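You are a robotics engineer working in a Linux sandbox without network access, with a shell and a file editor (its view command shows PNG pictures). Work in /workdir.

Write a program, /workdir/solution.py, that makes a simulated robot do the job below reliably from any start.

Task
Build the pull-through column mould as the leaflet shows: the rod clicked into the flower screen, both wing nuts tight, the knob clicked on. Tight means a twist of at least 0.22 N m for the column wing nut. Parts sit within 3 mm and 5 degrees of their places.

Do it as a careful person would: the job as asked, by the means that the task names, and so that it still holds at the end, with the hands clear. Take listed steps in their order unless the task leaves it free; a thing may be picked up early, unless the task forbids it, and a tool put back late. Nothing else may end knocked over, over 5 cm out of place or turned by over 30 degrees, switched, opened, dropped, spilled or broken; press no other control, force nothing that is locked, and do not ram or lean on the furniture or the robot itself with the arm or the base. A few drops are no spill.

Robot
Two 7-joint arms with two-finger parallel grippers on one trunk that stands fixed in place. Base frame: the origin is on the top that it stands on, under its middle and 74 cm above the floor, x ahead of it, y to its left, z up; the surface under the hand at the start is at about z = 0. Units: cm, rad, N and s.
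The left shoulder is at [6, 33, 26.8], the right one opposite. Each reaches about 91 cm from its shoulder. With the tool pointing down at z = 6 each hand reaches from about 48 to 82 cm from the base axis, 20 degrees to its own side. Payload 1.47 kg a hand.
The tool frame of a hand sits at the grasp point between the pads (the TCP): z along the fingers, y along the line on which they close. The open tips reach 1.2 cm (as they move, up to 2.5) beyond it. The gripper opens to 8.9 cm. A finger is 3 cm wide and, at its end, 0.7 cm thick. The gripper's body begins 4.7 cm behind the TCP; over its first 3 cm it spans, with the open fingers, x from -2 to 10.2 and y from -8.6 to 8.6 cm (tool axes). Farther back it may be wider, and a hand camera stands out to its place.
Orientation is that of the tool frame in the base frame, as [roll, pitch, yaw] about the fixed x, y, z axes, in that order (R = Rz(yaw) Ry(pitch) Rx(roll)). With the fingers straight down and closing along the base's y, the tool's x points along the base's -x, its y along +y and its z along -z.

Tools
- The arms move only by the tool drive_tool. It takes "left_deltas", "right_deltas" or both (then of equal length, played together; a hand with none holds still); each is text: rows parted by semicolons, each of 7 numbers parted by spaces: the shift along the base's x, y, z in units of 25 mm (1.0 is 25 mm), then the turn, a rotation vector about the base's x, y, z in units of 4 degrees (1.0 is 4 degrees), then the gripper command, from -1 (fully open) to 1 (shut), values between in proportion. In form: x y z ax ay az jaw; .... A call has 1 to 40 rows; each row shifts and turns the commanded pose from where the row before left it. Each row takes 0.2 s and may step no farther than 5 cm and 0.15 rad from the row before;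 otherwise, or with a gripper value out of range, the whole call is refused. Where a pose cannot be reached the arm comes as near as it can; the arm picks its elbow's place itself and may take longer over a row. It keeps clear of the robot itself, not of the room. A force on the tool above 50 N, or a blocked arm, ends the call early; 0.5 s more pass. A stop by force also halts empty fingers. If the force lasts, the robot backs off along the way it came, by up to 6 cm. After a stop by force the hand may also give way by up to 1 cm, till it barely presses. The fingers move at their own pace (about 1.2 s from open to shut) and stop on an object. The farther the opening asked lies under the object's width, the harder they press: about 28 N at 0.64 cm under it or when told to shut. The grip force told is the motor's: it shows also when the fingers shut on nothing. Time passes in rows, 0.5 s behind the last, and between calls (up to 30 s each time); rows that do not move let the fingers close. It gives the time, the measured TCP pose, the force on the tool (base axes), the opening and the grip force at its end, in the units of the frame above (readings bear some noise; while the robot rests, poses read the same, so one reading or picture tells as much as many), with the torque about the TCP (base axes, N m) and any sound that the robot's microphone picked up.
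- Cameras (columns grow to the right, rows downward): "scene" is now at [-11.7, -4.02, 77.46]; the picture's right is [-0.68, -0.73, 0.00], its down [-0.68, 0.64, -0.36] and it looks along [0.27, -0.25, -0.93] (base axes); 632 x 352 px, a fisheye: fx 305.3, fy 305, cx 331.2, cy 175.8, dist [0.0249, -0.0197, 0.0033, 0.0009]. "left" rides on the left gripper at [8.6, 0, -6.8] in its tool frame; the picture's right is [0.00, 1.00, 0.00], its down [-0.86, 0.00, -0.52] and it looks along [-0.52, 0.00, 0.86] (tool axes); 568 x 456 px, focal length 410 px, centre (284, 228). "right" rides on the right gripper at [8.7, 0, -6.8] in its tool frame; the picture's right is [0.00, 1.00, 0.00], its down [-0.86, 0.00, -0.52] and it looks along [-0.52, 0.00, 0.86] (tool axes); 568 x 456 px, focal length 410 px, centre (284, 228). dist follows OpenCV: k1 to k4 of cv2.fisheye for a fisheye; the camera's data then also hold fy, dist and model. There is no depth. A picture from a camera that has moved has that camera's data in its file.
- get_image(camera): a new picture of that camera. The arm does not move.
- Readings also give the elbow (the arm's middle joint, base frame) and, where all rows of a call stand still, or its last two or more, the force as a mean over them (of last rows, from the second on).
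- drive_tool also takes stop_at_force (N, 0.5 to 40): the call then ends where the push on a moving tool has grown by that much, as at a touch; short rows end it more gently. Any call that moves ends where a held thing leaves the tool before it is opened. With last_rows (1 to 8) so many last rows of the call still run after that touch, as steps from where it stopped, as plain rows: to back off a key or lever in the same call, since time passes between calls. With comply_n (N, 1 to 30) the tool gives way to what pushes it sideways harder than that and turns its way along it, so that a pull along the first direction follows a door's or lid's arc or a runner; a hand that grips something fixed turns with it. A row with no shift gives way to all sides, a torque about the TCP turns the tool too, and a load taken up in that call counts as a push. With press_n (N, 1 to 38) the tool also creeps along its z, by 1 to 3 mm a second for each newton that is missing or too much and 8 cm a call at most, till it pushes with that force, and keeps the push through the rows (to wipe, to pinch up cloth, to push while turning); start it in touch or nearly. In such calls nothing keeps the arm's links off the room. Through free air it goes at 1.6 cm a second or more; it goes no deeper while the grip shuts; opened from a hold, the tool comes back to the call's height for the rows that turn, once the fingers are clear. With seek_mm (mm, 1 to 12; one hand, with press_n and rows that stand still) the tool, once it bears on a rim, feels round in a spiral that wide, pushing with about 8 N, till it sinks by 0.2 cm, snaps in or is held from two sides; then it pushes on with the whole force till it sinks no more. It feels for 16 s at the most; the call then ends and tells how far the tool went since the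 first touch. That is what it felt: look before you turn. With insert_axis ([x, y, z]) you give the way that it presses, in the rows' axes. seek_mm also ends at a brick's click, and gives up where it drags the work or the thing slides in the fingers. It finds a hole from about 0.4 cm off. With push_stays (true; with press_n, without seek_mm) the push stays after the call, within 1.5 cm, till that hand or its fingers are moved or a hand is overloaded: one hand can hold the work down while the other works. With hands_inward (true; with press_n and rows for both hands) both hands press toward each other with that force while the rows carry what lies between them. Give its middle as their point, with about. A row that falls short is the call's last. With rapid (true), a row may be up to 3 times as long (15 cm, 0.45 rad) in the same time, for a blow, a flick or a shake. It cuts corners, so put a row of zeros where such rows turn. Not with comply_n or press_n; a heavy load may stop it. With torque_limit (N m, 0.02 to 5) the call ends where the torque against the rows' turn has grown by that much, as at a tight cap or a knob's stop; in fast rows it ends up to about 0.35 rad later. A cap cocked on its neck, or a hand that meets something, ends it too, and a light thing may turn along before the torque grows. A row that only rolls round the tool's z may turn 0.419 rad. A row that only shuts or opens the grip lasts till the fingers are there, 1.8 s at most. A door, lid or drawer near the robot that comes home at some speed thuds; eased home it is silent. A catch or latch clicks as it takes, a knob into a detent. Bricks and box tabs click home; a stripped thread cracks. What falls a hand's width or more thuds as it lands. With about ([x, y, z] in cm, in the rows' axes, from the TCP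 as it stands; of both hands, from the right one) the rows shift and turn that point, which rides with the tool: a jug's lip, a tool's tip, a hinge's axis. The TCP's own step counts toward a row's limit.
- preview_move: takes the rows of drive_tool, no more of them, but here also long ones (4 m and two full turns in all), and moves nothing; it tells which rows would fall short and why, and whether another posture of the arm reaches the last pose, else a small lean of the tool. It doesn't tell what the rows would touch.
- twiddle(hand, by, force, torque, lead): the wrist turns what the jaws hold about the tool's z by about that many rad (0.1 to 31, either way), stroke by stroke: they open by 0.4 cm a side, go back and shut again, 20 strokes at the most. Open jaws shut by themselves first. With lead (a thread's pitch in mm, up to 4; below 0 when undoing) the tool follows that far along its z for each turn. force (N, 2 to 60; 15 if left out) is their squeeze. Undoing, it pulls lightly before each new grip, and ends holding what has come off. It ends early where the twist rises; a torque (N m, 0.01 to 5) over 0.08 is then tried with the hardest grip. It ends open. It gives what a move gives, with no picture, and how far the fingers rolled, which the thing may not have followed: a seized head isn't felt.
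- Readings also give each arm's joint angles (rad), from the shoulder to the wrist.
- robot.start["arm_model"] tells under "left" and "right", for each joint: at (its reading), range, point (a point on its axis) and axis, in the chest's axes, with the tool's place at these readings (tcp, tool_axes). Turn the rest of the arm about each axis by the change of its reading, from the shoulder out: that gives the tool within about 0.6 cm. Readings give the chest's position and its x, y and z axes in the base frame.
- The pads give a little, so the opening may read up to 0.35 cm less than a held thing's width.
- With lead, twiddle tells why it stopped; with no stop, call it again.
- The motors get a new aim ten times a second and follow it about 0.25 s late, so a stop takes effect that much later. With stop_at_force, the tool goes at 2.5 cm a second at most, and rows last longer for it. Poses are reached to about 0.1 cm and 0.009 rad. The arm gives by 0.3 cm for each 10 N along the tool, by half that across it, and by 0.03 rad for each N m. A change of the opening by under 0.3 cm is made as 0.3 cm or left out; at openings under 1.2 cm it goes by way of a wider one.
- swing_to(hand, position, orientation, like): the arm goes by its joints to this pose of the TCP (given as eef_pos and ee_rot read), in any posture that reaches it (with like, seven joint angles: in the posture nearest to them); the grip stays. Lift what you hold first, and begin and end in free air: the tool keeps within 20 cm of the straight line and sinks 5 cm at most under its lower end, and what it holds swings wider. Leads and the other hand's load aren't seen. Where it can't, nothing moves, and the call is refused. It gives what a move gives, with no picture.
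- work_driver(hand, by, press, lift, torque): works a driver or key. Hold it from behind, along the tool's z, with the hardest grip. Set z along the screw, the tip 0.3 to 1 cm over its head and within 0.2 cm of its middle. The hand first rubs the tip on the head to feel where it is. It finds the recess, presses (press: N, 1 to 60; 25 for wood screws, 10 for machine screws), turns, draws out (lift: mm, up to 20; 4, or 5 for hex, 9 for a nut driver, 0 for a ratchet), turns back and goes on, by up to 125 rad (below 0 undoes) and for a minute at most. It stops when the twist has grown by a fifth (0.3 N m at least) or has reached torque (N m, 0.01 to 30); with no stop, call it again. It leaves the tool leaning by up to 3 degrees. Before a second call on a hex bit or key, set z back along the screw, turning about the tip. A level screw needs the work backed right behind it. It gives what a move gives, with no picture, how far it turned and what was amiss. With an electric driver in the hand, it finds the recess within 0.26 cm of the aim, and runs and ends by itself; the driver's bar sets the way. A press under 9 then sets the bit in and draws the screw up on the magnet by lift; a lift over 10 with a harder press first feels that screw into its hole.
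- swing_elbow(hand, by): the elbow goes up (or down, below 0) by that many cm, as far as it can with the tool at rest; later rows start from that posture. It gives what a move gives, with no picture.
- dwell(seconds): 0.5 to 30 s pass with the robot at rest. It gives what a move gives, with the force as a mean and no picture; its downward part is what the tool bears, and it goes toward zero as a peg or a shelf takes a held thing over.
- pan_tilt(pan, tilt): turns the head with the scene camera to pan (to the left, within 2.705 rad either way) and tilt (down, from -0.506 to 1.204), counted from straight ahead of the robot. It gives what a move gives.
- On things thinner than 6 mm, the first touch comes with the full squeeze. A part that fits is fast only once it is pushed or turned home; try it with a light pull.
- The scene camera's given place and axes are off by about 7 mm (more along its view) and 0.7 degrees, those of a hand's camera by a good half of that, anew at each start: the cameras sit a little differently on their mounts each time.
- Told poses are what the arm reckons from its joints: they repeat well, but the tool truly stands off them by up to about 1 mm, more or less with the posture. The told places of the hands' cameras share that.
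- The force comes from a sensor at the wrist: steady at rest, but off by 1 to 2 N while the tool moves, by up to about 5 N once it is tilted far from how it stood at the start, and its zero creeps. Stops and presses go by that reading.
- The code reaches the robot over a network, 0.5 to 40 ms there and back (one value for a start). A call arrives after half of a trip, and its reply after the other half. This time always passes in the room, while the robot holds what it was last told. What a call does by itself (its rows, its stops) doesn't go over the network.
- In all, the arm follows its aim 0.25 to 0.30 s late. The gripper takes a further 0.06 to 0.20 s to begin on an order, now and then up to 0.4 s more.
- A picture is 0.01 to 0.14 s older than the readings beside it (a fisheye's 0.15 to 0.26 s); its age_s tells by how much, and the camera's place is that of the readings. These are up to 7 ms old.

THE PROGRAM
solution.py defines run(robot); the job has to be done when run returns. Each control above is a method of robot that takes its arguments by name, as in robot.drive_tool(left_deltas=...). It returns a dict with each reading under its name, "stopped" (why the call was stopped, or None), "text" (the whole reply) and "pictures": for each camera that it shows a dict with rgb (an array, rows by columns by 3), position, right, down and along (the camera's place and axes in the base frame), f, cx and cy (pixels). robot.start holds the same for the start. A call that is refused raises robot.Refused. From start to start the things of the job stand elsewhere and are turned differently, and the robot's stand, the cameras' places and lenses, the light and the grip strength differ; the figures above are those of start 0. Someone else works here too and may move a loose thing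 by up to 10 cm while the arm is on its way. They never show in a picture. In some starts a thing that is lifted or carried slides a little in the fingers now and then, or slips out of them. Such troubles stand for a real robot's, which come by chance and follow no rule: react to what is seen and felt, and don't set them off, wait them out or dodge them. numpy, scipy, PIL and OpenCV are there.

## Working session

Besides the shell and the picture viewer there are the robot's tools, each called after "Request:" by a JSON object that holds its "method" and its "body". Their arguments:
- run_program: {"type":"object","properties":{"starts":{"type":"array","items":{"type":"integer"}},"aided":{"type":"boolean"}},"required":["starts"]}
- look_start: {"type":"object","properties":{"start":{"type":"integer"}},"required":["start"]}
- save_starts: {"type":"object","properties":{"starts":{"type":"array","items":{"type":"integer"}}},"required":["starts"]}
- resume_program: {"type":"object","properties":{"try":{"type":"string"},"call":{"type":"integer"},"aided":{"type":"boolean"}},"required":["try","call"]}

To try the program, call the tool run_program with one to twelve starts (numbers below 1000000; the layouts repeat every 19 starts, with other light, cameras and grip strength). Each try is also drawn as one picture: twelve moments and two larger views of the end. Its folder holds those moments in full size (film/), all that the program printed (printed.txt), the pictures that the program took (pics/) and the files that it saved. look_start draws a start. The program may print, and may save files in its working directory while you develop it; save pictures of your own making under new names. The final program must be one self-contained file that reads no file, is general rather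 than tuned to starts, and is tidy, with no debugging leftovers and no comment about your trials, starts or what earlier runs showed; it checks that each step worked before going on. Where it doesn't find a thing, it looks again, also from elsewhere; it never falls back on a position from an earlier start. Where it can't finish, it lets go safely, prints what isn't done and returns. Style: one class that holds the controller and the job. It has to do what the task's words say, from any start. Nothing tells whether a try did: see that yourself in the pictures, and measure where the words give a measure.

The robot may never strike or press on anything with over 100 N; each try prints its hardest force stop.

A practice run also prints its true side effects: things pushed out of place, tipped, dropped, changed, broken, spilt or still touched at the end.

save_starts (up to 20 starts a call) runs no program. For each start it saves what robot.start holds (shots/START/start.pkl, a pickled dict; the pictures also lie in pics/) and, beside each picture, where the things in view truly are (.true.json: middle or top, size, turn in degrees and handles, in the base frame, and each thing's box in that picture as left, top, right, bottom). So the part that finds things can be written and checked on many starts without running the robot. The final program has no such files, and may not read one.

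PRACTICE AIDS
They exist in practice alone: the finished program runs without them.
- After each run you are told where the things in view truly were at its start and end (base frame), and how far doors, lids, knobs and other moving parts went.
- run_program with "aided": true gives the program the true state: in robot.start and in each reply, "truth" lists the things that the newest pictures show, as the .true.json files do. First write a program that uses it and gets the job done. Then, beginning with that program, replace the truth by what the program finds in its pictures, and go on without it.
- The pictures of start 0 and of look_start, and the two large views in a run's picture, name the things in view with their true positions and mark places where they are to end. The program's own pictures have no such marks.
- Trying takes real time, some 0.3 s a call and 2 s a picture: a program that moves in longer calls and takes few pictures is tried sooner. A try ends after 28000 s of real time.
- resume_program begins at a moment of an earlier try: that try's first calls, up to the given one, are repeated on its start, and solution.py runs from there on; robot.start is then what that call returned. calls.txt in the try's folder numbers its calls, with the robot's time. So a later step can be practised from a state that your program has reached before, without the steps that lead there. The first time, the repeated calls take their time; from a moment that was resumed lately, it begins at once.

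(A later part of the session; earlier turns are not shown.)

```bash
cd /workdir && cat src/b_shapes.py src/b_sight.py
```

```text
def lathe(*profile, x=0.0):
    """The corners of a round, upright body whose profile lists radius and height."""
    return [(x + r * np.cos(a), r * np.sin(a), z) for r, z in profile for a in np.radians(range(0, 360, 12))]


def prism(outline, *heights):
    return [(x, y, z) for x, y in outline for z in heights]


def shape(bodies, holes, spacing, clear=False):
    """What a camera can see of convex bodies and round holes: points on edges, with the faces beside them."""
    hulls = [ConvexHull(corners) for corners in bodies]
    edges = []
    for hull in hulls:
        for face, corner in product(range(hull.nsimplex), range(3)):
            other = hull.neighbors[face, corner]
            normals = hull.equations[[face, other], :3]
            if face < other and normals[0] @ normals[1] < 0.9999:
                edges.append((*hull.points[np.delete(hull.simplices[face], corner)], normals, normals[0] @ normals[1] < 0.6))
    for rim in map(np.array, holes):
        edges += [(a, b, [(0, 0, 1)] * 2, True) for a, b in zip(rim, np.roll(rim, 1, 0))]
    samples, offset = [], spacing / 2
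    for a, b, normals, sharp in edges:
        length = np.linalg.norm(b - a)
        samples += [(a + unit(b - a) * s, unit(b - a), normals, sharp) for s in np.arange(offset, length, spacing)]
        offset = (offset + 0.618 * spacing) % spacing
    points, tangents, normals, sharp = map(np.array, zip(*samples))
    return SimpleNamespace(points=points, tangents=tangents, normals=normals, sharp=sharp, clear=clear,
                           bodies=[hull.points for hull in hulls],
                           walls=[] if clear else [np.unique(hull.equations.round(4), axis=0) for hull in hulls])


def build_shapes():
    plate = [(np.sign(np.cos(a)) * 7.0 + np.cos(a), np.sign(np.sin(a)) * 4.0 + np.sin(a))
             for a in np.radians([q + a for q in range(0, 360, 90) for a in np.linspace(1, 89, 5)])]
    posts = [lathe(*profile, x=x) for x in (-POST_SPACING, POST_SPACING)
             for profile in ([(0.29, 1.4), (0.29, 16.6), (0.1, POST_TOP)], [(0.55, 13.3), (0.55, 13.7)])]
    wing = [(0.7, 0.2), (1.62, 0.68), (1.86, 1.5), (1.7, 2.0), (1.2, 2.0), (0.7, 1.2)]
    wings = [[(side * x, y, z) for x, z, y in prism(wing, -0.21, 0.21)] for side in (-1, 1)]
    return {
        "base": shape([prism(plate, 0.3, 1.22), lathe((3.62, 1.2), (3.62, 1.85))] + posts, [lathe((3.33, 1.85))], 0.3),
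        "plug": shape([lathe((3.1, 0), (3.1, 0.33)), lathe((2.47, 0.3), (2.47, 1.08), (2.28, 1.68))], [], 0.15),
        "screen": shape([lathe((2.4, 0), (2.4, 0.37)), lathe((0.8, 0.35), (0.8, 2.2))], [lathe((0.56, 2.2))], 0.12),
        "rod": shape([lathe((0.22, 0), (0.4, 0.3), (0.4, 16.68), (0.22, 17.0))], [], 0.1),
        "rest": shape([lathe((2.4, 0), (2.4, 0.38)), lathe((1.1, 0.35), (1.1, 3.5))], [], 0.2),
        "tube": shape([lathe((2.9, 0), (2.9, 12.0))], [lathe((2.48, 12.0)), lathe((2.5, 0))], 0.3, clear=True),
        "bar": shape([prism(product((-7.4, 7.4), (-1.1, 1.1)), 0, 1.2)],
                     [lathe((0.5 if x else 0.62, 1.2), x=x) for x in (-POST_SPACING, 0, POST_SPACING)], 0.2),
        "nut": shape([lathe((0.8, 0), (0.8, 1.2))] + wings, [lathe((0.33, 1.2))], 0.1),
        "knob": shape([lathe((1.22, 0), (1.22, 1.4)), lathe((1.22, 1.38), (1.34, 1.94), (1.17, 2.5), (0.83, 2.8))], [], 0.08),
        "finger": shape([prism(product((-1.6, 1.6), (0, 0.8)), -4.0, 0.1), prism(product((-1.6, 1.6), (0, 1.5)), -4.0, -1.1),
                         prism(product((-1.7, 1.7), (0.2, 3.3)), -7.0, -3.6)], [], 3.0),
    }


SHAPES = build_shapes()


def camera_pose(picture):
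    axes = Rotation.from_matrix(np.c_[picture["right"], picture["down"], picture["along"]]).as_matrix()
    return frame(picture["position"], axes)


def nudge(change):
    """The pose that six numbers stand for: a shift, then a rotation vector in degrees."""
    return frame(change[:3], rotation(np.radians(change[3:])))


def picture_features(rgb):
    """Tones (log brightness, warmth and magenta) and edges (the squared slope, as a complex number)."""
    soft = cv2.GaussianBlur(rgb.astype(np.float32), (0, 0), 0.8)
    mixer = np.float32([(1 / 3, 1 / 3, 1 / 3), (1, 0, -1), (0.5, -1, 0.5)]).T
    mixed = soft @ mixer
    level = cv2.GaussianBlur(mixed[..., 0], (0, 0), 6.0) + 20.0
    slope = (cv2.Sobel(mixed, -1, 1, 0) + 1j * cv2.Sobel(mixed, -1, 0, 1)) / (8 * level[..., None])
    return np.log(soft + 8.0) @ mixer, (slope ** 2).sum(-1)


def project(view, points):
    """Where points (base frame) show in a view, as column + row * 1j."""
    x, y, z = np.moveaxis(carry(inverse(view.tool @ view.mount), points), -1, 0)
    return view.centre + view.focal * (x + 1j * y) / np.maximum(z, 1e-3)


def inside(view, pixels, margin=2):
    rows, columns = view.edges.shape
    return (np.minimum(pixels.real, columns - 1 - pixels.real) > margin) & (np.minimum(pixels.imag, rows - 1 - pixels.imag) > margin)


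def lookup(image, pixels):
    rows = np.clip(pixels.imag + 0.5, 0, image.shape[0] - 1).astype(int)
    return image[rows, np.clip(pixels.real + 0.5, 0, image.shape[1] - 1).astype(int)]


def hidden(points, eye, covers):
    """Which points the covers (pairs of kind and pose) hide from the eye."""
    result = np.zeros(len(points), bool)
    for kind, pose in covers:
        local = carry(inverse(pose), points)
        sight = carry(inverse(pose), eye) - local
        for walls in SHAPES[kind].walls:
            rate = sight @ walls[:, :3].T + 1e-9
            crossing = -(local @ walls[:, :3].T + walls[:, 3] + 0.02) / rate
            result |= np.where(rate < 0, crossing, 0).max(1, initial=0) < np.where(rate > 0, crossing, 1).min(1, initial=1)
    return result


def outline(view, kind, pose, covers=()):
    """The edge points of a thing that show in a view, with their pixels and the direction across each edge."""
    model, eye = SHAPES[kind], (view.tool @ view.mount)[:3, 3]
    facing = np.einsum("nfi,ni->nf", model.normals, carry(inverse(pose), eye) - model.points) > 0
    shown = (facing[:, 0] != facing[:, 1]) | (model.sharp & (facing[:, 0] | model.clear))
    points = carry(pose, model.points[shown])
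    pixels = project(view, points)
    along = project(view, points + 0.01 * model.tangents[shown] @ pose[:3, :3].T) - pixels
    shown = inside(view, pixels) & ~hidden(points, eye, [(kind, pose), *covers])
    return points[shown], pixels[shown], 1j * np.exp(1j * np.angle(along[shown]))


def pixel_rates(view, points, pivot):
    """How the pixels of points move with each of the six numbers of a nudge about the pivot."""
    local = carry(inverse(pivot), points)
    return 100 * np.stack([project(view, carry(pivot @ nudge(0.01 * e), local)) - project(view, points) for e in np.eye(6)], 1)


def edge_directions(view, blur):
    """The edges of a view with the strong ones cut down to size one, spread over blur pixels."""
    even = view.edges / (np.abs(view.edges) + FAINT_EDGE ** 2)
    return cv2.GaussianBlur(even.real, (0, 0), blur) + 1j * cv2.GaussianBlur(even.imag, (0, 0), blur)


def match(views, kind, pose, reach, covers=(), pivot=np.eye(4)):
    """Tries nudges of a pose, up to reach either way, and gives the pose whose edges show best."""
    reach = np.array(reach, float)
    count = (25, 25, 13, 7, 5, 3)[np.count_nonzero(reach) - 1]
    for _ in range(5):
        tries = np.array(list(product(*[np.linspace(-r, r, count) if r else [0.0] for r in reach])))
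        scores, finest = -1e-3 * np.abs(tries).sum(1), np.inf
        for view in views:
            points, pixels, across = outline(view, kind, pose, [*view.covers, *covers])
            if len(points) > 5:
                few = slice(None, None, len(points) // 200 + 1)
                rates = pixel_rates(view, points[few], pose @ pivot)
                step = np.max(np.abs(rates).mean(0) * reach) * 2 / (count - 1)
                seen = lookup(edge_directions(view, max(0.7, 0.4 * step)), pixels[few] + tries @ rates.T)
                scores += (seen / across[few] ** 2).real.mean(1) * len(points)
                finest = min(finest, step)
        pose = pose @ pivot @ nudge(tries[scores.argmax()]) @ inverse(pivot)
        reach *= min(0.6, 4 / (count - 1))
        if finest < 2.0:
            break
    return pose


def edge_offsets(view, kind, pose, covers):
    """For each edge point of a thing: the direction across, how far the picture's edge lies off, how clear it is."""
    points, pixels, across = outline(view, kind, pose, covers)
    steps = np.linspace(-3.5, 3.5, 15)
    line = pixels[:, None] + steps * across[:, None]
    seen = ndimage.map_coordinates(view.edges, [line.imag, line.real], order=1) / across[:, None] ** 2
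    strength = np.sqrt(np.maximum(seen.real - np.abs(seen.imag), 0))
    before, at, after = strength[:, :-2], strength[:, 1:-1], strength[:, 2:]
    peaks = (at >= before) & (at > after)
    offsets = steps[1:-1] + peaks * 0.25 * (before - after) / (before - 2 * at + after - 1e-9)
    clarity = peaks * at ** 2 / (at ** 2 + FAINT_EDGE ** 2)
    best = np.arange(len(points)), (clarity * np.exp(-(offsets / 3) ** 2)).argmax(1)
    return points, across, offsets[best], clarity[best]


def solve(rates, offsets, clarity, spread, so_far=0.0):
    """The change that best explains the offsets, with outliers discounted and the whole change held to its spread."""
    change, rates = np.zeros(len(spread)), rates * spread
    for tolerance in (2.0, 1.5, 1.0, 0.7, 0.7):
        weights = 0.1 * clarity / (1 + ((offsets - rates @ change) / tolerance) ** 2) ** 2
        change = np.linalg.solve(rates.T * weights @ rates + np.eye(len(spread)),
                                 rates.T @ (weights * offsets) - so_far / np.maximum(spread, 1e-9))
    return change * spread


def refine(views, kind, pose, spread, covers=(), pivot=np.eye(4)):
    """Fits a pose to the edges close by; also gives the share of the thing's edges that were found."""
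    total = np.zeros(6)
    for _ in range(4):
        rows = []
        for view in views:
            points, across, offsets, clarity = edge_offsets(view, kind, pose, [*view.covers, *covers])
            rows.append(np.c_[(pixel_rates(view, points, pose @ pivot) / across[:, None]).real, offsets, clarity])
        rows = np.vstack(rows)
        change = solve(rows[:, :6], rows[:, 6], rows[:, 7], np.array(spread, float), total)
        pose, total = pose @ pivot @ nudge(change) @ inverse(pivot), total + change
    return pose, np.sum(rows[:, 7] * (np.abs(rows[:, 6]) < 1.5)) / (len(rows) + 10)


def silhouette(view, things):
    """The pixels that things (pairs of kind and pose) take up in a view."""
    mask = np.zeros(view.edges.shape, np.uint8)
    for kind, pose in things:
        for body in SHAPES[kind].bodies:
            pixels = project(view, carry(pose, body))
            cv2.fillConvexPoly(mask, cv2.convexHull(np.c_[pixels.real, pixels.imag].clip(-2e4, 2e4).round().astype(np.int32)), 1)
    return mask > 0


def coloured(view, kind):
    """The pixels that have the colour of a kind of thing."""
    tones = view.tones - view.wood
    return ((tones > LOOKS[kind][1]) & (tones < LOOKS[kind][2])).all(-1)


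def table_map(views, masks, height):
    """For each cell of the table, the share of the views that see it in which its pixel is in the mask."""
    votes, seen = 0.0, 1e-6
    for view, mask in zip(views, masks):
        pixels = project(view, TABLE + (0, 0, height))
        shown = inside(view, pixels) & ~lookup(view.blind, pixels)
        votes, seen = votes + (shown & lookup(mask, pixels)), seen + shown
    return np.float32(votes / seen)


def candidates(views, kind, taken, count):
    """Poses at which a patch on the table has the colour and the size of a kind of thing, best first."""
    share = table_map(views, [coloured(view, kind) for view in views], LOOKS[kind][0])
    yaws = range(0, 180, 10) if kind in ("base", "bar", "nut") else (0,)
    fits = []
    for yaw in yaws:
        patch = np.zeros((95, 95), np.uint8)
        for body in SHAPES[kind].bodies:
            corners = (body @ about_z(yaw).T)[:, 1::-1] / CELL + 47
            cv2.fillConvexPoly(patch, cv2.convexHull(corners.round().astype(np.int32)), 1)
        rim = cv2.dilate(patch, np.ones((11, 11))) - cv2.dilate(patch, np.ones((3, 3)))
        fits.append(cv2.filter2D(share, -1, patch / patch.sum() - rim / rim.sum()))
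    best, poses = np.max(fits, 0) * ~taken, []
    while len(poses) < count and best.max() > 0.15:
        cell = np.unravel_index(best.argmax(), best.shape)
        poses.append(upright(*TABLE[cell], yaws[np.argmax([fit[cell] for fit in fits])]))
        best *= np.linalg.norm(TABLE - TABLE[cell], axis=-1) > 3.0
    return poses
```

```bash
cd /workdir && cat src/c_motion.py
```

```text
class MouldBuilder:
    """Finds the parts with the hand cameras and puts them together, checking every step."""

    def __init__(self, robot):
        self.robot = robot
        self.reading = robot.start
        chest = np.array(robot.start["chest position"])
        self.shoulder = {h: chest + robot.start["arm_model"][h]["point"][0] for h in HANDS}
        self.aim = {h: self.tool(h) for h in HANDS}
        self.opening = {h: FULL_OPENING for h in HANDS}
        self.hand = HANDS[0]      # the one at work; the other is parked
        self.mount = {}           # per hand: where its camera truly sits, seen from its told pose
        self.poses = {}           # of the things on the table and in the mould
        self.fitted = []          # names of the parts in the mould
        self.clutter = np.zeros((0, 4))
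        self.load = None          # what the hand holds: name, and pose in the tool frame
        self.sounds = ""

    # ------------------------------------------------------------------ readings

    def tool(self, hand=None):
        hand = hand or self.hand
        axes = Rotation.from_euler("xyz", self.reading[hand + "_ee_rot"]).as_matrix()
        return frame(self.reading[hand + "_eef_pos"], axes)

    def sense(self, what):
        return np.array(self.reading[f"{self.hand}_{what}"], float)

    def note(self, reading):
        self.reading = reading
        self.sounds += str(reading.get("heard", ""))

    def clicked(self):
        return "snap" in self.sounds or "click" in self.sounds

    # ------------------------------------------------------------------ moving

    def rows(self, hand, steps):
        """Rows for steps, which are poses or openings, with the aim and opening that they end on."""
        aim, opening, rows = self.aim[hand], self.opening[hand], []
        for step in steps:
            shift = turn = np.zeros(3)
            if np.ndim(step):
                shift, turn = np.round(step[:3, 3] - aim[:3, 3], 2), np.round(turn_between(aim, step), 3)
                aim = frame(aim[:3, 3] + shift, rotation(turn) @ aim[:3, :3])
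            else:
                opening = step
            numbers = [*shift / 2.5, *np.degrees(turn) / 4, 1 - 2 * opening / FULL_OPENING]
            rows.append(" ".join(f"{number:.5f}" for number in numbers))
        return {hand + "_deltas": "; ".join(rows)}, aim, opening

    def drive(self, steps, **options):
        """Takes the working hand through the steps; False where it was stopped on the way."""
        hand = self.hand
        for first in range(0, len(steps), 40):
            rows, self.aim[hand], self.opening[hand] = self.rows(hand, steps[first:first + 40])
            self.note(self.robot.drive_tool(**rows, **options))
            if self.reading["stopped"]:
                self.aim[hand] = self.tool()
                return False
        return True

    def move(self, goal, step=3.0, **options):
        return self.drive(ramp(self.aim[self.hand], goal, step), **options)

    def rise(self, height, step=2.0):
        return self.move(shifted(self.aim[self.hand], z=height), step)

    def grip(self, opening):
        self.drive([opening])

    def rest(self, rows=3):
        """Stands still, which gives a steady force reading."""
        self.drive([self.aim[self.hand]] * rows)

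    def arrived(self, goal, slack=0.5):
        """Whether the tool, in free air, is at goal. An aim that it has not reached is given up."""
        tool = self.tool()
        if np.linalg.norm(tool[:3, 3] - goal[:3, 3]) < slack and np.linalg.norm(turn_between(tool, goal)) < 0.04:
            return True
        self.aim[self.hand] = tool
        return False

    def settle(self, goal, point=(0.0, 0.0, 2.0), slack=0.04):
        """Moves to goal and takes up the joints' play, till point (tool frame) is where it should be."""
        self.move(goal, 1.0)
        for _ in range(4):
            miss = carry(goal, point) - carry(self.tool(), point)
            turn = turn_between(self.tool(), goal)
            if np.linalg.norm(miss[:2]) < slack and abs(miss[2]) < 0.1 and np.linalg.norm(turn) < 0.012:
                break
            if np.linalg.norm(turn) < 0.012:
                self.move(shifted(goal, *0.7 * miss))
            else:
                self.move(goal @ inverse(self.tool()) @ goal)
            self.aim[self.hand] = goal

    def wrist(self, hand, pose):
        """Where the wrist is with the tool at pose, and the roll that this asks of the last joint."""
        along = pose[:3, 2]
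        flange = pose[:3, 3] - 24.7 * along
        outward = (flange - self.shoulder[hand]) * (1, 1, 0)
        outward = unit(outward - along * (outward @ along))
        return flange - 7.6 * outward, -bearing(outward @ pose[:3, :2])

    def within_span(self, hand, pose):
        """The pose, drawn towards the shoulder where the arm is too short for it."""
        arm = self.wrist(hand, pose)[0] - self.shoulder[hand]
        longest = np.sqrt(max(WRIST_SPAN[1] ** 2 - arm[2] ** 2, 1.0))
        return shifted(pose, *unit(arm[:2]) * min(0.0, longest - np.linalg.norm(arm[:2])))

    def obstacles(self, without=()):
        """Balls for everything that the hand has to keep off."""
        balls = [self.clutter]
        for name, pose in self.poses.items():
            if name not in without and not (self.load and self.load.name == name):
                body = body_balls(kind_of(name))
                balls.append(np.c_[carry(pose, body[:, :3]), body[:, 3]])
        return np.vstack(balls)

    def strain(self, hand, pose, opening, balls):
        """How awkward a pose is for a hand; infinite where it is out of reach or in collision."""
        wrist, roll = self.wrist(hand, pose)
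        span = np.linalg.norm(wrist - self.shoulder[hand])
        if not WRIST_SPAN[0] < span < WRIST_SPAN[1] or abs(roll) > MAX_ROLL:
            return np.inf
        columns = np.array([(*self.shoulder[h][:2], z, 6.3) for h in HANDS for z in range(0, 30, 4)])
        gap = min(clearance(pose, opening, balls), clearance(pose, opening, columns),
                  np.min(np.linalg.norm(balls[:, :3] - wrist, axis=1) - balls[:, 3], initial=20.0) - 6.5)
        if gap < 0.25:
            return np.inf
        return 4.0 * max(0.0, 2.0 - gap) ** 2 + (roll / 120) ** 4 + 0.5 * max(0.0, span - 58, 16 - span)

    def arc(self, hand, start, goal, height):
        """Poses at one height from over start to over goal, round the shoulder, with the wrist in range."""
        def polar(pose):
            arm = pose[:2, 3] - self.shoulder[hand][:2]
            tilt = np.cross((0, 0, -1), pose[:3, 2])
            tilt = unit(tilt) * np.arctan2(np.linalg.norm(tilt), -pose[2, 2])
            heading = bearing(-rotation(-tilt) @ pose[:3, 0])
            roll = self.wrist(hand, pose)[1]
            heading = bearing(arm) + 180 - roll + wrap(heading - bearing(arm) - 180 + roll)
            return np.r_[np.linalg.norm(arm), bearing(arm), heading, about_z(-heading) @ tilt]

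        a, b = polar(start), polar(goal)
        change = np.abs(b - a)
        count = int(max(change[0] / 3, np.radians(change[1]) * max(a[0], b[0]) / 3, change[2] / 15)) + 2
        poses = []
        for radius, angle, heading, *tilt in np.linspace(a, b, count):
            position = (*self.shoulder[hand][:2] + radius * about_z(angle)[:2, 0], height)
            poses.append(self.within_span(hand, frame(position, about_z(heading) @ rotation(tilt) @ TOOL_DOWN)))
        return poses

    def route(self, hand, start, goal, opening, load=None):
        """Corners of a way from start up, across at a height that clears everything, and down to goal."""
        balls = self.obstacles([load.name] if load else [])
        body = body_balls(kind_of(load.name)) if load else None

        def clear(pose):
            if load:
                gaps = np.linalg.norm(carry(pose @ load.pose, body[:, :3])[:, None] - balls[:, :3], axis=-1)
                if np.min(gaps - body[:, 3:] - balls[:, 3], initial=9.0) < 2.0:
                    return False
            return clearance(pose, opening, balls) > 2.5

        height = max(start[2, 3], goal[2, 3], 23.0)
        across = self.arc(hand, start, goal, height)
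        while height < 44 and not all(clear(pose) for pose in across):
            height += 1.5
            across = self.arc(hand, start, goal, height)

        def column(pose):
            return [self.within_span(hand, p) for p in ramp(pose, shifted(pose, z=height - pose[2, 3]), 5.0)]

        return column(start) + across[1:-1] + column(goal)[::-1] + [goal]

    def travel(self, goal):
        """Takes the working hand to goal over everything that stands on the table."""
        start = self.aim[self.hand]
        corners = [start] + self.route(self.hand, start, goal, float(self.sense("width")), self.load)
        steps = [pose for a, b in zip(corners, corners[1:]) for pose in ramp(a, b, 4.0, 0.14)]
        if not (self.drive(steps) and self.arrived(goal)):
            raise RuntimeError(f"the {self.hand} hand did not get to {np.round(goal[:3, 3], 1)}")

    def in_reach(self, corners):
        """Asks the robot whether the working hand can follow these poses."""
        stride = -(-len(corners) // 39)
        rows = self.rows(self.hand, corners[:-1:stride] + corners[-1:])[0]
        return "fall short" not in self.robot.preview_move(**rows)["text"]

    def swing(self, angle, radius, height):
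        """Swings the working arm, elbow up, to a bearing from its shoulder."""
        hand = self.hand
        goal = frame((*self.shoulder[hand][:2] + radius * about_z(angle)[:2, 0], height), tool_axes(angle + 180))
        first_joint = np.radians(angle) * self.robot.start["arm_model"][hand]["axis"][0][2]
        self.note(self.robot.swing_to(hand=hand, position=goal[:3, 3].tolist(),
                                      orientation=Rotation.from_matrix(goal[:3, :3]).as_euler("xyz").tolist(),
                                      like=[float(first_joint), 0.0, 0.0, 1.7, 0.0, 1.5, 0.0]))
        self.aim[hand] = self.tool()

    def climb(self, height=38.0):
        start = self.aim[self.hand]
        if start[2, 3] < height:
            self.drive([self.within_span(self.hand, pose)
                        for pose in ramp(start, shifted(start, z=height - start[2, 3]))])

    def park(self):
        self.climb()
        self.swing(PARK_BEARING[self.hand], 52.0, 38.0)

    def use(self, hand):
        """Makes hand the working one and parks the other."""
        if hand != self.hand:
            self.park()
            self.hand = hand
            self.swing(-0.2 * PARK_BEARING[hand], 38.0, 38.0)
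```

```bash
cd /workdir && cat src/e_job.py; cat dev/z_aided.py; cat dev/build.sh
```

```text
    # ------------------------------------------------------------------ choosing grips

    def grips(self, name, rough):
        """Ways to take a standing part; a rough grip only serves to move it to a better place."""
        kind = kind_of(name)
        part = PARTS[kind]
        leans = {"tube": TUBE_LEANS, "plug": (0, 10, -10, 18, -18)}.get(kind, (0, 10, -10, 18, -18, 26, -26))
        headings = (0, 180) if kind == "bar" or (kind == "nut" and not rough) else range(0, 360, 15)
        offsets = (0.0, -3.0, 3.0) if kind == "bar" else (0.0,)
        opening = part.opening + 2.0 * (rough and kind == "nut")
        if rough:
            leans, offsets = (0, 15, 30, 45, -15, -30), (0.0, -3.0, 3.0, -6.5, 6.5) if kind == "bar" else (0.0, 0.8)
        for lean, offset, heading in product(leans, offsets, headings):
            axes = tool_axes(heading, lean)
            tips = about_z(heading) @ (-offset, 0, part.tip + 1.5 * abs(np.sin(np.radians(lean))))
            yield SimpleNamespace(pose=frame(tips - axes[:, 2] * tip_reach(part.width), axes), opening=opening,
                                  style=(lean, offset), rough=rough, cost=0.3 * abs(lean - leans[0]) + 2 * abs(offset))

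    def seat(self, name):
        """Where a part belongs in the mould."""
        x = {"first nut": POST_SPACING, "second nut": -POST_SPACING}.get(name, 0.0)
        return self.poses["base"] @ upright(x, 0, PARTS[kind_of(name)].seat)

    def seat_turns(self, hand, name, grip):
        """The turns of a part on its seat that a hand can make with this grip, as (cost, turn), best first."""
        kind = kind_of(name)
        part = PARTS[kind]
        balls = self.obstacles([name, "plug", "screen", "tube", "bar"] if kind != "plug" else [name])
        balls = balls[balls[:, 2] > 2.0]
        lift = max(2.0, (POST_TOP if kind != "tube" else PARTS["bar"].entry) + 1.5 - part.seat)
        options = []
        for turn in (0, 180) if kind == "bar" else range(0, 360, 15):
            pose = spun(self.seat(name), turn) @ grip
            over = shifted(pose, z=lift)
            if apart(self.within_span(hand, over), over) < 0.01:
                options.append((self.strain(hand, pose, part.width + 1.4, balls), turn))
        return sorted(option for option in options if np.isfinite(option[0]))

    def choose_grip(self, name):
        """Picks the hand and the grip for a part and brings that hand to work."""
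        pose, balls = self.poses[name], self.obstacles([name])
        for rough in (False, True):
            options, placing = [], {}
            for hand, grip in product(HANDS, self.grips(name, rough)):
                cost = grip.cost + self.strain(hand, pose @ grip.pose, grip.opening, balls) + 5.0 * (hand != self.hand)
                if np.isfinite(cost) and not rough:
                    if (hand, grip.style) not in placing:
                        placing[hand, grip.style] = min(self.seat_turns(hand, name, grip.pose), default=(np.inf,))[0]
                    cost += placing[hand, grip.style]
                if np.isfinite(cost):
                    options.append((cost, hand, grip))
            options.sort(key=lambda option: option[0])
            for hand in dict.fromkeys(option[1] for option in options):
                self.use(hand)
                for grip in [option[2] for option in options if option[1] == hand][:25]:
                    way = self.route(hand, self.aim[hand], pose @ grip.pose, grip.opening)
                    if min(clearance(corner, grip.opening, balls) for corner in way[-8:]) > 0.2 and self.in_reach(way):
                        self.trace("grip", name, grip.style, rough)
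                        return grip
        raise RuntimeError(f"no hand can take the {name} where it is")

    # ------------------------------------------------------------------ handling

    def take(self, name):
        """Picks a part up, looking at it again on the way in case it has been moved."""
        part = PARTS[kind_of(name)]
        for _ in range(6):
            grip, expected = self.choose_grip(name), self.poses[name]
            hover = part.height - part.tip + 2.0
            self.grip(grip.opening)
            self.travel(shifted(expected @ grip.pose, z=hover))
            self.locate(name)
            if apart(self.poses[name], expected) > 1.0 or np.linalg.norm(turn_between(self.poses[name], expected)) > 0.3:
                continue
            goal = self.poses[name] @ grip.pose
            self.move(shifted(goal, z=hover - 1.0))
            if self.move(shifted(goal, z=0.3), 0.5, stop_at_force=6):
                self.settle(goal)
                expected = self.poses[name]
                self.locate(name)
                if apart(self.poses[name], expected) < 0.3:
                    self.grip(part.squeeze)
                    if -0.45 < self.sense("width") - part.width < 0.45 + grip.opening - part.opening:
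                        self.load = SimpleNamespace(name=name, pose=inverse(self.tool()) @ self.poses[name])
                        self.load.pose[1, 3] = 0.0
                        self.rise(4.5, 1.0)
                        if not grip.rough:
                            return
                        self.set_aside()
                        continue
                    self.grip(grip.opening)
            self.move(shifted(goal, z=hover))
        raise RuntimeError(f"could not get hold of the {name}")

    def set_aside(self):
        """Stands the load on a free patch of the table, where both hands can get at it."""
        name, hand = self.load.name, self.hand
        part = PARTS[kind_of(name)]
        balls, opening = self.obstacles(), min(FULL_OPENING, self.sense("width") + 2.0)
        options = []
        for x, y in product(range(24, 50, 3), range(-39, 10, 3)):
            room = np.min(np.linalg.norm(balls[:, :2] - (x, y), axis=1) - balls[:, 3])
            options.append((0.05 * apart(upright(x, y), self.poses[name]) + 0.05 * abs(y) - min(room, 10.0), x, y))
        for _, x, y in sorted(options)[:12]:
            places = [upright(x, y, 0.0, turn) for turn in range(0, 360, 30)]
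            place = min(places, key=lambda p: self.strain(hand, p @ inverse(self.load.pose), opening, balls))
            goal = place @ inverse(self.load.pose)
            if np.isfinite(self.strain(hand, goal, opening, balls)) and self.in_reach(
                    self.route(hand, self.aim[hand], goal, opening, self.load)):
                self.travel(shifted(goal, z=2.0))
                self.move(shifted(goal, z=-0.3), 0.2, stop_at_force=4)
                self.grip(opening)
                self.load, self.poses[name] = None, place
                self.rise(part.height - part.tip + 2.0)
                self.locate(name)
                return
        raise RuntimeError(f"there is no room to put the {name} down")

    def check_load(self):
        name = self.load.name
        if self.sense("width") < PARTS[kind_of(name)].width - 0.55:
            self.load = None
            del self.poses[name]
            raise RuntimeError(f"the {name} slipped out of the fingers")

    def over_seat(self, turn, height, miss=(0.0, 0.0)):
        """The tool's pose that holds the load upright at a height over its seat."""
        return shifted(spun(self.seat(self.load.name), turn), *miss, height) @ inverse(self.load.pose)

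    def insert(self):
        """Carries the load to the mould and lowers it till it is felt to stand on its seat."""
        name = self.load.name
        part = PARTS[kind_of(name)]
        self.check_load()
        self.locate_load()
        top = max(part.entry, {"tube": PARTS["bar"].entry, "rod": 0.0}.get(name, 13.0)) + 1.5 - part.seat
        for _, turn in self.seat_turns(self.hand, name, inverse(self.load.pose))[:8]:
            if self.in_reach(self.route(self.hand, self.aim[self.hand], self.over_seat(turn, 0), part.width, self.load)):
                break
        else:
            raise RuntimeError(f"the {self.hand} hand cannot bring the {name} to the mould")
        self.travel(self.over_seat(turn, top))
        self.check_load()
        self.locate_load()
        self.move(self.over_seat(turn, top))
        near = part.entry - part.seat + 0.5
        self.move(self.over_seat(turn, near + 0.5), 0.5, stop_at_force=6)
        for miss in [(0, 0), (0, 0)] + [0.2 * about_z(a)[:2, 0] for a in range(0, 360, 60)]:
            self.check_load()
            self.locate_load()
            self.settle(self.over_seat(turn, near, miss), self.load.pose[:3, 3])
            self.move(self.over_seat(turn, -0.5, miss), 0.2, stop_at_force=5)
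            gap = (self.tool() @ self.load.pose)[2, 3] - part.seat
            self.trace("gap", name, gap)
            if gap < 0.2:
                self.poses[name] = spun(self.seat(name), turn)
                return
            self.move(self.over_seat(turn, near + 0.5, miss), 0.5)
        raise RuntimeError(f"the {name} does not go down onto its seat")

    def release(self):
        part = PARTS[kind_of(self.load.name)]
        self.grip(part.width + 1.4)
        self.load = None

    def push(self, force):
        """Pushes straight down till a click is heard, the force is reached or the part slides in the fingers."""
        floor = self.tool()[2, 3] - 0.6
        for _ in range(16):
            felt = self.sense("force")
            if self.clicked() or felt[2] > force or self.tool()[2, 3] < floor:
                break
            self.drive([shifted(self.aim[self.hand], *np.clip(0.015 * felt[:2], -0.05, 0.05), -0.25)] * 3)
        self.trace("push")
        aim = self.aim[self.hand]
        self.move(shifted(aim, z=self.tool()[2, 3] - aim[2, 3]))

    def click_in(self, name):
        """Pushes a part home in the grip, and with the fingertips on its top where the grip is too weak."""
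        part = PARTS[name]
        self.push(26.0)
        self.release()
        if not self.clicked():
            self.rise(part.height - part.tip + 2.5)
            self.grip(0.0)
            top = self.seat(name)[:3, 3] + (0, 0, part.height + tip_reach(0.0))
            pose = frame(top, tool_axes(bearing(-self.tool()[:3, 0])))
            self.settle(shifted(pose, z=1.0))
            self.move(shifted(pose, z=-0.5), 0.2, stop_at_force=4)
            self.push(30.0)
            self.rise(1.5)
        if not self.clicked():
            raise RuntimeError(f"the {name} did not click")

    # ------------------------------------------------------------------ wing nuts

    def nut_station(self, name):
        """Brings a hand to work that can turn over a nut; gives its pose with the last joint in the middle."""
        position = (*self.seat(name)[:2, 3], NUT_HOME + 0.8 + tip_reach(2.2))
        balls = self.obstacles(self.fitted + [name, "base"])
        options = []
        for hand, bias in product(HANDS, (0, -40, 40)):
            pose = frame(position, tool_axes(bearing(position - self.shoulder[hand]) + 180 + bias))
            cost = max(self.strain(hand, spun(pose, turn), 4.8, balls) for turn in range(-90, 91, 30))
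            options.append((cost + 5.0 * (hand != self.hand), hand, pose))
        for _, hand, pose in sorted(options, key=lambda option: option[0]):
            self.use(hand)
            sweep = [spun(pose, turn) for turn in (45, 90, 0, -45, -90)]
            if self.in_reach(self.route(hand, self.aim[hand], pose, 4.8) + sweep):
                return pose
        raise RuntimeError(f"no hand can turn the {name}")

    def run_down(self, name):
        """Spins a nut down its post between loosely shut fingers, which push the wings but cannot drag the post."""
        self.grip(4.8)
        middle = self.nut_station(name)
        wings = wrap(bearing(self.poses[name][:3, 0]) - bearing(middle[:3, 0]), 180)

        def sweep(a, b, step):
            return [spun(middle, turn) for turn in np.linspace(a, b, int(abs(b - a) / step) + 2)[1:]]

        self.travel(shifted(spun(middle, wings), z=3.0))
        self.locate(name)
        self.move(spun(middle, wings), 0.5, stop_at_force=6)
        self.settle(spun(middle, wings))
        self.grip(2.2)
        for stroke in range(20):
            free = self.drive(sweep(wings, -90, 15), torque_limit=0.11)
            if not free:
                self.trace("strokes", stroke)
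                return middle
            self.drive([4.8] + sweep(-90, 90, 22) + [2.2])
            wings = 90
        raise RuntimeError(f"the {name} does not take its thread")

    def twist(self, samples=3):
        """The torque against a clockwise turn, as a mean of several readings."""
        torques = []
        for _ in range(samples):
            self.rest(2)
            torques.append(self.sense("ft_torque")[2])
        return np.mean(torques)

    def tighten(self, name, middle):
        """Turns a snug nut on in small steps, bearing down on it so that the base cannot turn along."""
        self.grip(4.8)
        at = wrap(bearing(self.tool()[:3, 0]) - bearing(middle[:3, 0]))
        wings = wrap(at + 27 - 30, 180) + 30
        self.drive([spun(middle, turn) for turn in np.linspace(at, wings, 12)])
        self.locate(name)
        self.settle(shifted(spun(middle, wings), z=-0.4))
        zero = self.twist(6)
        bias = self.sense("force")
        self.grip(0.0)
        floor = self.aim[self.hand][2, 3] - 0.3
        torque, turned = 0.0, 0.0
        while torque < NUT_TORQUE and turned < 100:
            felt, aim = self.sense("force") - bias, self.aim[self.hand]
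            sink = np.clip(0.02 * (felt[2] - 8.0), max(-0.15, floor - aim[2, 3]), 0.1) if torque > 0.12 else 0.0
            step = np.clip((NUT_TORQUE - torque) / 0.02, 2.0, 6.0)
            self.move(shifted(spun(aim, -step), *np.clip(0.01 * felt[:2], -0.06, 0.06), sink))
            turned += step
            torque = self.twist(2 if torque < 0.2 else 4) - zero
        self.trace('tight', turned, torque)
        self.move(shifted(spun(self.aim[self.hand], 4.0), z=0.2))
        self.grip(4.8)
        self.rise(3.0)
        self.locate(name)
        if torque < NUT_TORQUE:
            raise RuntimeError(f"the {name} does not come tight")

    # ------------------------------------------------------------------ the job

    def fit(self, name):
        self.take(name)
        self.sounds = ""
        self.insert()
        if name in ("rod", "knob"):
            self.click_in(name)
        else:
            self.release()
        if kind_of(name) == "nut":
            self.tighten(name, self.run_down(name))
        else:
            self.rise(PARTS[name].height - PARTS[name].tip + 2.0)
            self.locate(name)
        self.fitted.append(name)

    def build(self):
        self.hand = "left"
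        self.use("right")
        self.survey()
        self.calibrate()
        for name in ("plug", "screen", "rod", "tube", "bar", "first nut", "second nut", "knob"):
            if name not in self.fitted:
                self.fit(name)
        self.climb()


import pickle, time, traceback
TRUE={'base':'column mould base','plug':'silicone end plug','screen':'flower screen','tube':'mould tube','bar':'guide bar','rod':'pull rod','knob':'pull knob','nut':'column wing nut','rest':'rod rest'}
def true_pose(o):
    if o['tilt']>3: return upright(*o['centre'][:2],o['centre'][2]-o['size'][2]/2,o['yaw'])
    return upright(*o['centre'][:2],o['foot_top_z'][0],o['yaw'])
class Aided(MouldBuilder):
    log=[]; steps=[]
    def note(self,r):
        super().note(r); h=self.hand
        self.steps.append(dict(t=r['time'],hand=h,tool=self.tool(),aim=self.aim[h],load=self.load and self.load.name,w=r[h+'_width'],g=r[h+'_gripper_force'],F=r[h+'_force'],T=r[h+'_ft_torque'],q=r[h+'_joint angles'],truth=r.get('truth'),heard=r.get('heard'),stopped=r['stopped']))
        if r.get('heard') and 'snap' not in r['heard']: print('HEARD',r['heard'],r['time'])
    def trace(self,*a):
        self.steps[-1].setdefault('trace',[]).append(a)
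        if not (a[0]=='gap' and a[2]>.2 or a[0]=='grip' and a[3]): return
        print(f"t={self.reading['time']}",self.hand[0],*[f'{v:.2f}' if isinstance(v,float) else v for v in a],*(['F',self.sense('force')] if a[0] in('push','tight') else []))
    def shot(self,tag,name=None,cam=None):
        r=self.robot.get_image(camera=cam or self.hand); p=r['pictures'][cam or self.hand]
        self.log.append(dict(tag=tag,name=name,hand=cam or self.hand,tool=self.tool(),w=float(self.sense('width')),truth=r['truth'],t=self.reading['time'],load=self.load and self.load.pose.copy(),poses=dict(self.poses)))
        return r['truth']
    def pick(self,truth,name,near):
        c=[o for o in truth if o['name']==TRUE[kind_of(name)]]
        return min(c,key=lambda o:np.linalg.norm(np.array(o['centre'])-near[:3,3])) if c else None
    def survey(self):
        seen={}
        def add(t):
            for o in t: seen[o['name'],tuple(o['centre'])]=o
        self.note(self.robot.pan_tilt(pan=-0.2,tilt=1.0)); add(self.shot('survey',cam='scene'))
        for x,y in ((24,-50),(42,-42),(27,-22),(42,-14),(38,10),(20,6)):
            arm=np.array([x,y,0])-self.shoulder[self.hand]; R=tool_axes(bearing(arm)+180,-22)
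            self.travel(frame(np.array([x,y,52])+unit(arm*(1,1,0))*7-R@[8.65,0,-6.8],R)); add(self.shot('survey'))
        add([o for s in self.steps+[self.robot.start] for o in s['truth'] if 'leaflet' in o['name']])
        nuts=['first nut','second nut']; balls=[]
        for o in seen.values():
            k=[k for k,v in TRUE.items() if v==o['name']]
            if k: self.poses[nuts.pop(0) if k[0]=='nut' else k[0]]=true_pose(o)
            elif 'leaflet' in o['name']:
                P=[(x,y,20.6*(1-abs(y)/7.5)) for x in np.linspace(-19.5,19.5,18) for y in np.linspace(-7.5,7.5,19)]+[(x,0,24) for x in np.linspace(-19.5,19.5,18)]
                balls+=[(*p,2.2) for p in carry(upright(*o['centre'][:2],0,o['yaw']),P)]
            else: balls.append((*o['centre'],1.6))
        self.clutter=np.array(balls)
        if apart(self.poses['second nut'],self.seat('first nut'))<1: self.poses['first nut'],self.poses['second nut']=self.poses['second nut'],self.poses['first nut']
        self.fitted=[n for n in self.poses if kind_of(n) in PARTS and apart(self.poses[n],self.seat(n))<1]
    def use(self,hand):
        super().use(hand)
        if self.poses and hand not in self.mount: self.calibrate()
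    def calibrate(self):
        self.mount[self.hand]=1
        c=self.poses['base'][:3,3]; a=bearing(c-self.shoulder[self.hand])+180
        for roll,z,w in ((-135,24,8.9),(-45,31,1.6),(45,24,4.8),(135,31,8.9)):
            p=self.within_span(self.hand,frame((c[0],c[1],z),tool_axes(a+roll)))
            while clearance(p,w,self.obstacles())<2.5: p=self.within_span(self.hand,shifted(p,z=1))
            self.grip(w); self.travel(p); self.shot('calib')
    def locate(self,name):
        old=self.poses[name]; o=self.pick(self.shot('locate',name),name,old)
        if o is None or apart(true_pose(o),old)>12: print('NOT SEEN',name); self.climb(); o=self.pick(self.shot('search',name)+self.shot('search',name,'scene'),name,old)
        p=true_pose(o); d=wrap(o['yaw']-bearing(old[:3,0]),180) if kind_of(name) in('bar','nut') else 0
        if apart(p,old)>.3: print('MOVED',name,old[:3,3],p[:3,3],'tool',self.tool()[:3,3])
        self.poses[name]=frame(p[:3,3],about_z(d)@old[:3,:3])
    def locate_load(self):
        name=self.load.name; t=self.shot('held',name); old=self.tool()@self.load.pose; o=self.pick(t,name,old)
        b=self.pick(t,'base',old)
        if b: self.poses['base']=true_pose(b)
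        if o:
            d=np.array(o['centre'])-carry(old,(0,0,PARTS[kind_of(name)].height/2))
            if np.linalg.norm(d)>.25 or o['tilt']>3: print('SLID',name,self.reading['time'],(d@self.tool()[:3,:3]).round(2),o['tilt'])
            self.load.pose=inverse(self.tool())@shifted(old,*d)
def run(robot):
    m=Aided(robot); t=time.time()
    try: m.build()
    except Exception as e: print('FAIL',repr(e),m.reading['stopped']); print(traceback.format_exc()[-300:] if not isinstance(e,RuntimeError) else '')
    pickle.dump((m.log,m.steps),open('log.pkl','wb')); print('done',len(m.fitted),round(time.time()-t))
#!/bin/bash
cd /workdir; cat src/[a-y]_*.py ${1:-src/z_run.py} > solution.py; python3 -m py_compile solution.py
```

```bash
cd /workdir && for f in data.py v0.py t3.py t5.py steps.py fake.py mont.py; do echo "--- $f"; cat dev/$f; done; ls runs; ls /tmp/cal.pkl
```

```text
--- data.py
import pickle,glob,json,sys,numpy as np,cv2
sys.path.insert(0,'/workdir')
np.set_printoptions(precision=2,suppress=True,linewidth=170)
TRUE={'base':'column mould base','plug':'silicone end plug','screen':'flower screen','tube':'mould tube','bar':'guide bar','rod':'pull rod','knob':'pull knob','nut':'column wing nut','rest':'rod rest'}
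def load(png):
    p=json.load(open(png[:-4]+'.json')); p={k:(np.array(v) if isinstance(v,list) else v) for k,v in p.items()}; p['rgb']=cv2.imread(png)[:,:,::-1].copy(); return p
def run_log(run):
    log=pickle.load(open(f'/workdir/runs/{run}/log.pkl','rb'))[0]
    fs=sorted((f for f in glob.glob(f'/workdir/runs/{run}/pics/*.png') if '/000_' not in f),key=lambda f:int(f.split('/')[-1].split('_')[0]))
    assert len(fs)==len(log),(len(fs),len(log))
    for l,f in zip(log,fs): l['file']=f
    return log
RUNS=[f'020_start{s}' for s in (1,2,3,4,5)]+[f'021_start{s}' for s in (6,7,8,10,11,12,14,15,16,17,18)]
--- v0.py
import sys; sys.path.insert(0,'/workdir/dev')
from data import *
import solution as S
from solution import *
from vis import save
st=pickle.load(open('/workdir/shots/0/start.pkl','rb'))
def told_mount(log,hand):
    ms=[inverse(l['tool'])@camera_pose(json.load(open(l['file'][:-4]+'.json'))) for l in log if l['hand']==hand]
    return frame(np.median([m[:3,3] for m in ms],0),Rotation.from_matrix([m[:3,:3] for m in ms]).mean().as_matrix())
def fingers(tool,w):
    return [tool@frame((0,s*w/2,tip_reach(w)),about_z(90-90*s)) for s in (1,-1)]
def mkview(l,told,mount):
    p=load(l['file']); tones,edges=picture_features(p['rgb']); tool=camera_pose(p)@inverse(told)
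    v=SimpleNamespace(tool=tool,mount=mount,focal=p['f'],centre=p['cx']-.5+1j*(p['cy']-.5),tones=tones,edges=edges,covers=[('finger',f) for f in fingers(tool,l['w'])],rgb=p['rgb'],w=l['w']); v.blind=cv2.dilate(np.uint8(silhouette(v,v.covers)),np.ones((9,9)))>0; return v
def truth(l,kind,near=None):
    c=[o for o in l['truth'] if o['name']==TRUE[kind]]
    if not c: return None
    o=min(c,key=lambda o:np.linalg.norm(o['centre']-(l['tool'] if near is None else near)[:3,3]))
    h={'base':17,'rest':3.5}.get(kind) or PARTS[kind].height
    z=o['foot_top_z'][0] if o['tilt']<1 else o['centre'][2]-h/2
    return upright(*o['centre'][:2],z,o['yaw'])
def draw(view,items,half=None,size=450,gain=1.25):
    pts=[outline(view,k,p,c)[1] for k,p,c in items]; a=pts[0] if len(pts[0]) else np.array([284+228j])
    u,v=(a.real.min()+a.real.max())/2,(a.imag.min()+a.imag.max())/2; half=half or max(np.ptp(a.real),np.ptp(a.imag))*.58+4; k=size/2/half
    im=cv2.warpAffine(np.clip(view.rgb[...,::-1]*gain,0,255).astype(np.uint8),np.array([[-k,0,size/2+u*k],[0,-k,size/2+v*k]]),(size,size),flags=cv2.INTER_CUBIC)
    for a,col in zip(pts,[(0,255,255),(255,255,0),(255,0,255)]*9):
        for z in a: cv2.circle(im,(int((size/2-(z.real-u)*k)*16),int((size/2-(z.imag-v)*k)*16)),12,col,-1,cv2.LINE_AA,4)
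    return im
def calibrate(views,base,use_fingers=True,verbose=False):
    mount=views[0].mount; told=mount.copy(); obs=[]
    for v in views:
        p=refine([v],'base',match([v],'base',base,(2,2,0,0,0,5)),(.5,.5,.5,1,1,1))[0]
        things=[('base',p,v.covers,None)]
        if use_fingers:
            for _,f in v.covers:
                things.append(('fingertip',refine([SimpleNamespace(**{**vars(v),'covers':[]})],'fingertip',match([SimpleNamespace(**{**vars(v),'covers':[]})],'fingertip',f,(.9,.9,.9,0,0,0)),(.3,.3,.3,.5,.5,.5))[0],[],f))
        for kind,p,cov,f in things:
            pts,ac,off,cl=edge_offsets(v,kind,p,cov)
            obs.append((v,f,carry(inverse(p),pts),project(v,pts)+off*ac,ac,cl*(abs(off)<1.5)))
    total=np.zeros(12); spread=np.array([.4,.4,.4,.4,.4,.4,2,2,0,0,0,5])
    for it in range(8):
        rows=[]
        for v,f,loc,px,ac,cl in obs:
            P=carry(base if f is None else f,loc)
            rows.append(np.c_[(np.c_[-pixel_rates(v,P,v.tool@mount),pixel_rates(v,P,base)*(f is None),px-project(v,P)]/ac[:,None]).real,cl])
        R=np.vstack(rows); k=max(1,2**(5-it),3)
        ch=solve(R[:,:12]/k,R[:,12]/k,R[:,13]*k*k,spread,total); total+=ch
        mount[:]=mount@nudge(ch[:6]); base=base@nudge(ch[6:])
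    res=[np.sqrt(np.average(r[:,12]**2,weights=r[:,13]+1e-9)) for r in rows]
    return base,total[:6],np.array(res)
def wood_of(views):
    P=TABLE[70:200:4,90:390:4].reshape(-1,3); T=[]
    for v in views:
        px=project(v,P); T.append(lookup(v.tones,px)[inside(v,px)&~lookup(v.blind,px)])
    return np.median(np.vstack(T),0)
--- t3.py
from v0 import *
cal={}
for r in RUNS:
  log=run_log(r)
  for h in ('right','left'):
    L=[l for l in log if l['tag']=='calib' and l['hand']==h]
    if not L: continue
    told=told_mount(log,h); b=truth(L[0],'base'); mount=told.copy(); views=[mkview(l,told,mount) for l in L]
    base,c,res=calibrate(views,b@upright(.5,-.4,0,2),False)
    base,c2,res=calibrate(views,base,False)
    print(r[9:],h[0],res.max().round(2),wood_of(views),end=' | '); cal[r,h]=(told,mount,base,wood_of(views))
pickle.dump(cal,open('/tmp/cal.pkl','wb'))
--- t5.py
from v0 import *
import time
cal=pickle.load(open('/tmp/cal.pkl','rb')); ims=[]
for r in RUNS:
    log=run_log(r); told,mount,_,_=cal[r,'right']; views=[mkview(l,told,mount) for l in log[1:7]]; w=wood_of(views)
    for v in views: v.wood=w
    T={(o['name'],tuple(o['centre'])):o for l in log[:7] for o in l['truth']}; out=r[9:]; t=time.time()
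    for k in LOOKS:
        C=candidates(views,k,np.zeros(TABLE.shape[:2],bool),12)
        for o in T.values():
            if o['name']==TRUE[k]:
                d=[np.linalg.norm(c[:2,3]-o['centre'][:2]) for c in C]; i=np.argmin(d); out+=f" {k[:3]}{i}/{len(C)}:{d[i]:.1f}"+(f",{wrap(bearing(C[i][:3,0])-o['yaw'],180):.0f}" if k in('bar','base','nut') else '')
    print(out,round(time.time()-t,1))
    if r[9:] in('3','10','16','6'):
        odd=lambda v:(np.abs(v.tones-w)>(.7,.15,.1)).any(-1)
        ims.append(np.uint8(255*np.dstack([table_map(views,[coloured(v,'tube') for v in views],6),table_map(views,[odd(v) for v in views],1),table_map(views,[odd(v)|True for v in views],1)*.4]))[::-1,::-1].repeat(2,0).repeat(2,1))
save(ims,2)
--- steps.py
import pickle,numpy as np,sys
sys.path.insert(0,'/workdir')
from scipy.spatial.transform import Rotation
np.set_printoptions(precision=2,suppress=True)
log,steps=pickle.load(open(f'/workdir/runs/{sys.argv[1]}/log.pkl','rb'))[:2]
t0,t1=map(float,sys.argv[2:4]); key=sys.argv[4] if len(sys.argv)>4 else '##'
for s in steps:
    if t0<=s['t']<=t1:
        T=s['tool']; hd=np.degrees(np.arctan2(-T[1,0],-T[0,0])); ln=np.degrees(np.arcsin(-T[2,0]))
        print(s['t'],s['hand'][0],T[:3,3],f'h{hd:.0f} l{ln:.0f}',s['w'],s['F'],(s['stopped'] or '')[11:60],s.get('trace',''),[(o['centre'],o['yaw'],o['tilt']) for o in s.get('truth') or [] if key in o['name']])
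--- fake.py
import pickle,sys,numpy as np
sys.path.insert(0,'/workdir')
from solution import *
np.set_printoptions(precision=2,suppress=True,linewidth=170)
class Fake:
    class Refused(Exception): pass
    def __init__(s,n): s.start=pickle.load(open(f'/workdir/shots/{n}/start.pkl','rb'))
--- mont.py
import sys,glob
from PIL import Image, ImageDraw
# usage: mont.py cols scale rot files...
cols=int(sys.argv[1]); sc=float(sys.argv[2]); rot=int(sys.argv[3]); fs=sys.argv[4:]
ims=[Image.open(f).convert('RGB').rotate(rot,expand=True) for f in fs]
ims=[i.resize((int(i.width*sc),int(i.height*sc)),Image.LANCZOS) for i in ims]
w=max(i.width for i in ims); h=max(i.height for i in ims)
W=Image.new('RGB',(w*cols,h*((len(ims)+cols-1)//cols)))
for k,i in enumerate(ims):
    ImageDraw.Draw(i).text((2,2),fs[k].split('/')[-1],fill=(255,255,0))
    W.paste(i,(w*(k%cols),h*(k//cols)))
W.save('/workdir/dev/m.png')
002_start0
003_start0
004_start0
005_start0
006_start0
007_start0
008_start0
009_start0
010_start0
011_start0
012_start0
013_start0
014_start0
015_start0
016_start0
017_start0
018_start0
019_start0
020_start1
020_start2
020_start3
020_start4
020_start5
020_start6
021_start10
021_start11
021_start12
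021_start14
021_start15
021_start16
021_start17
021_start18
021_start6
021_start7
021_start8
021_start9
/tmp/cal.pkl
```

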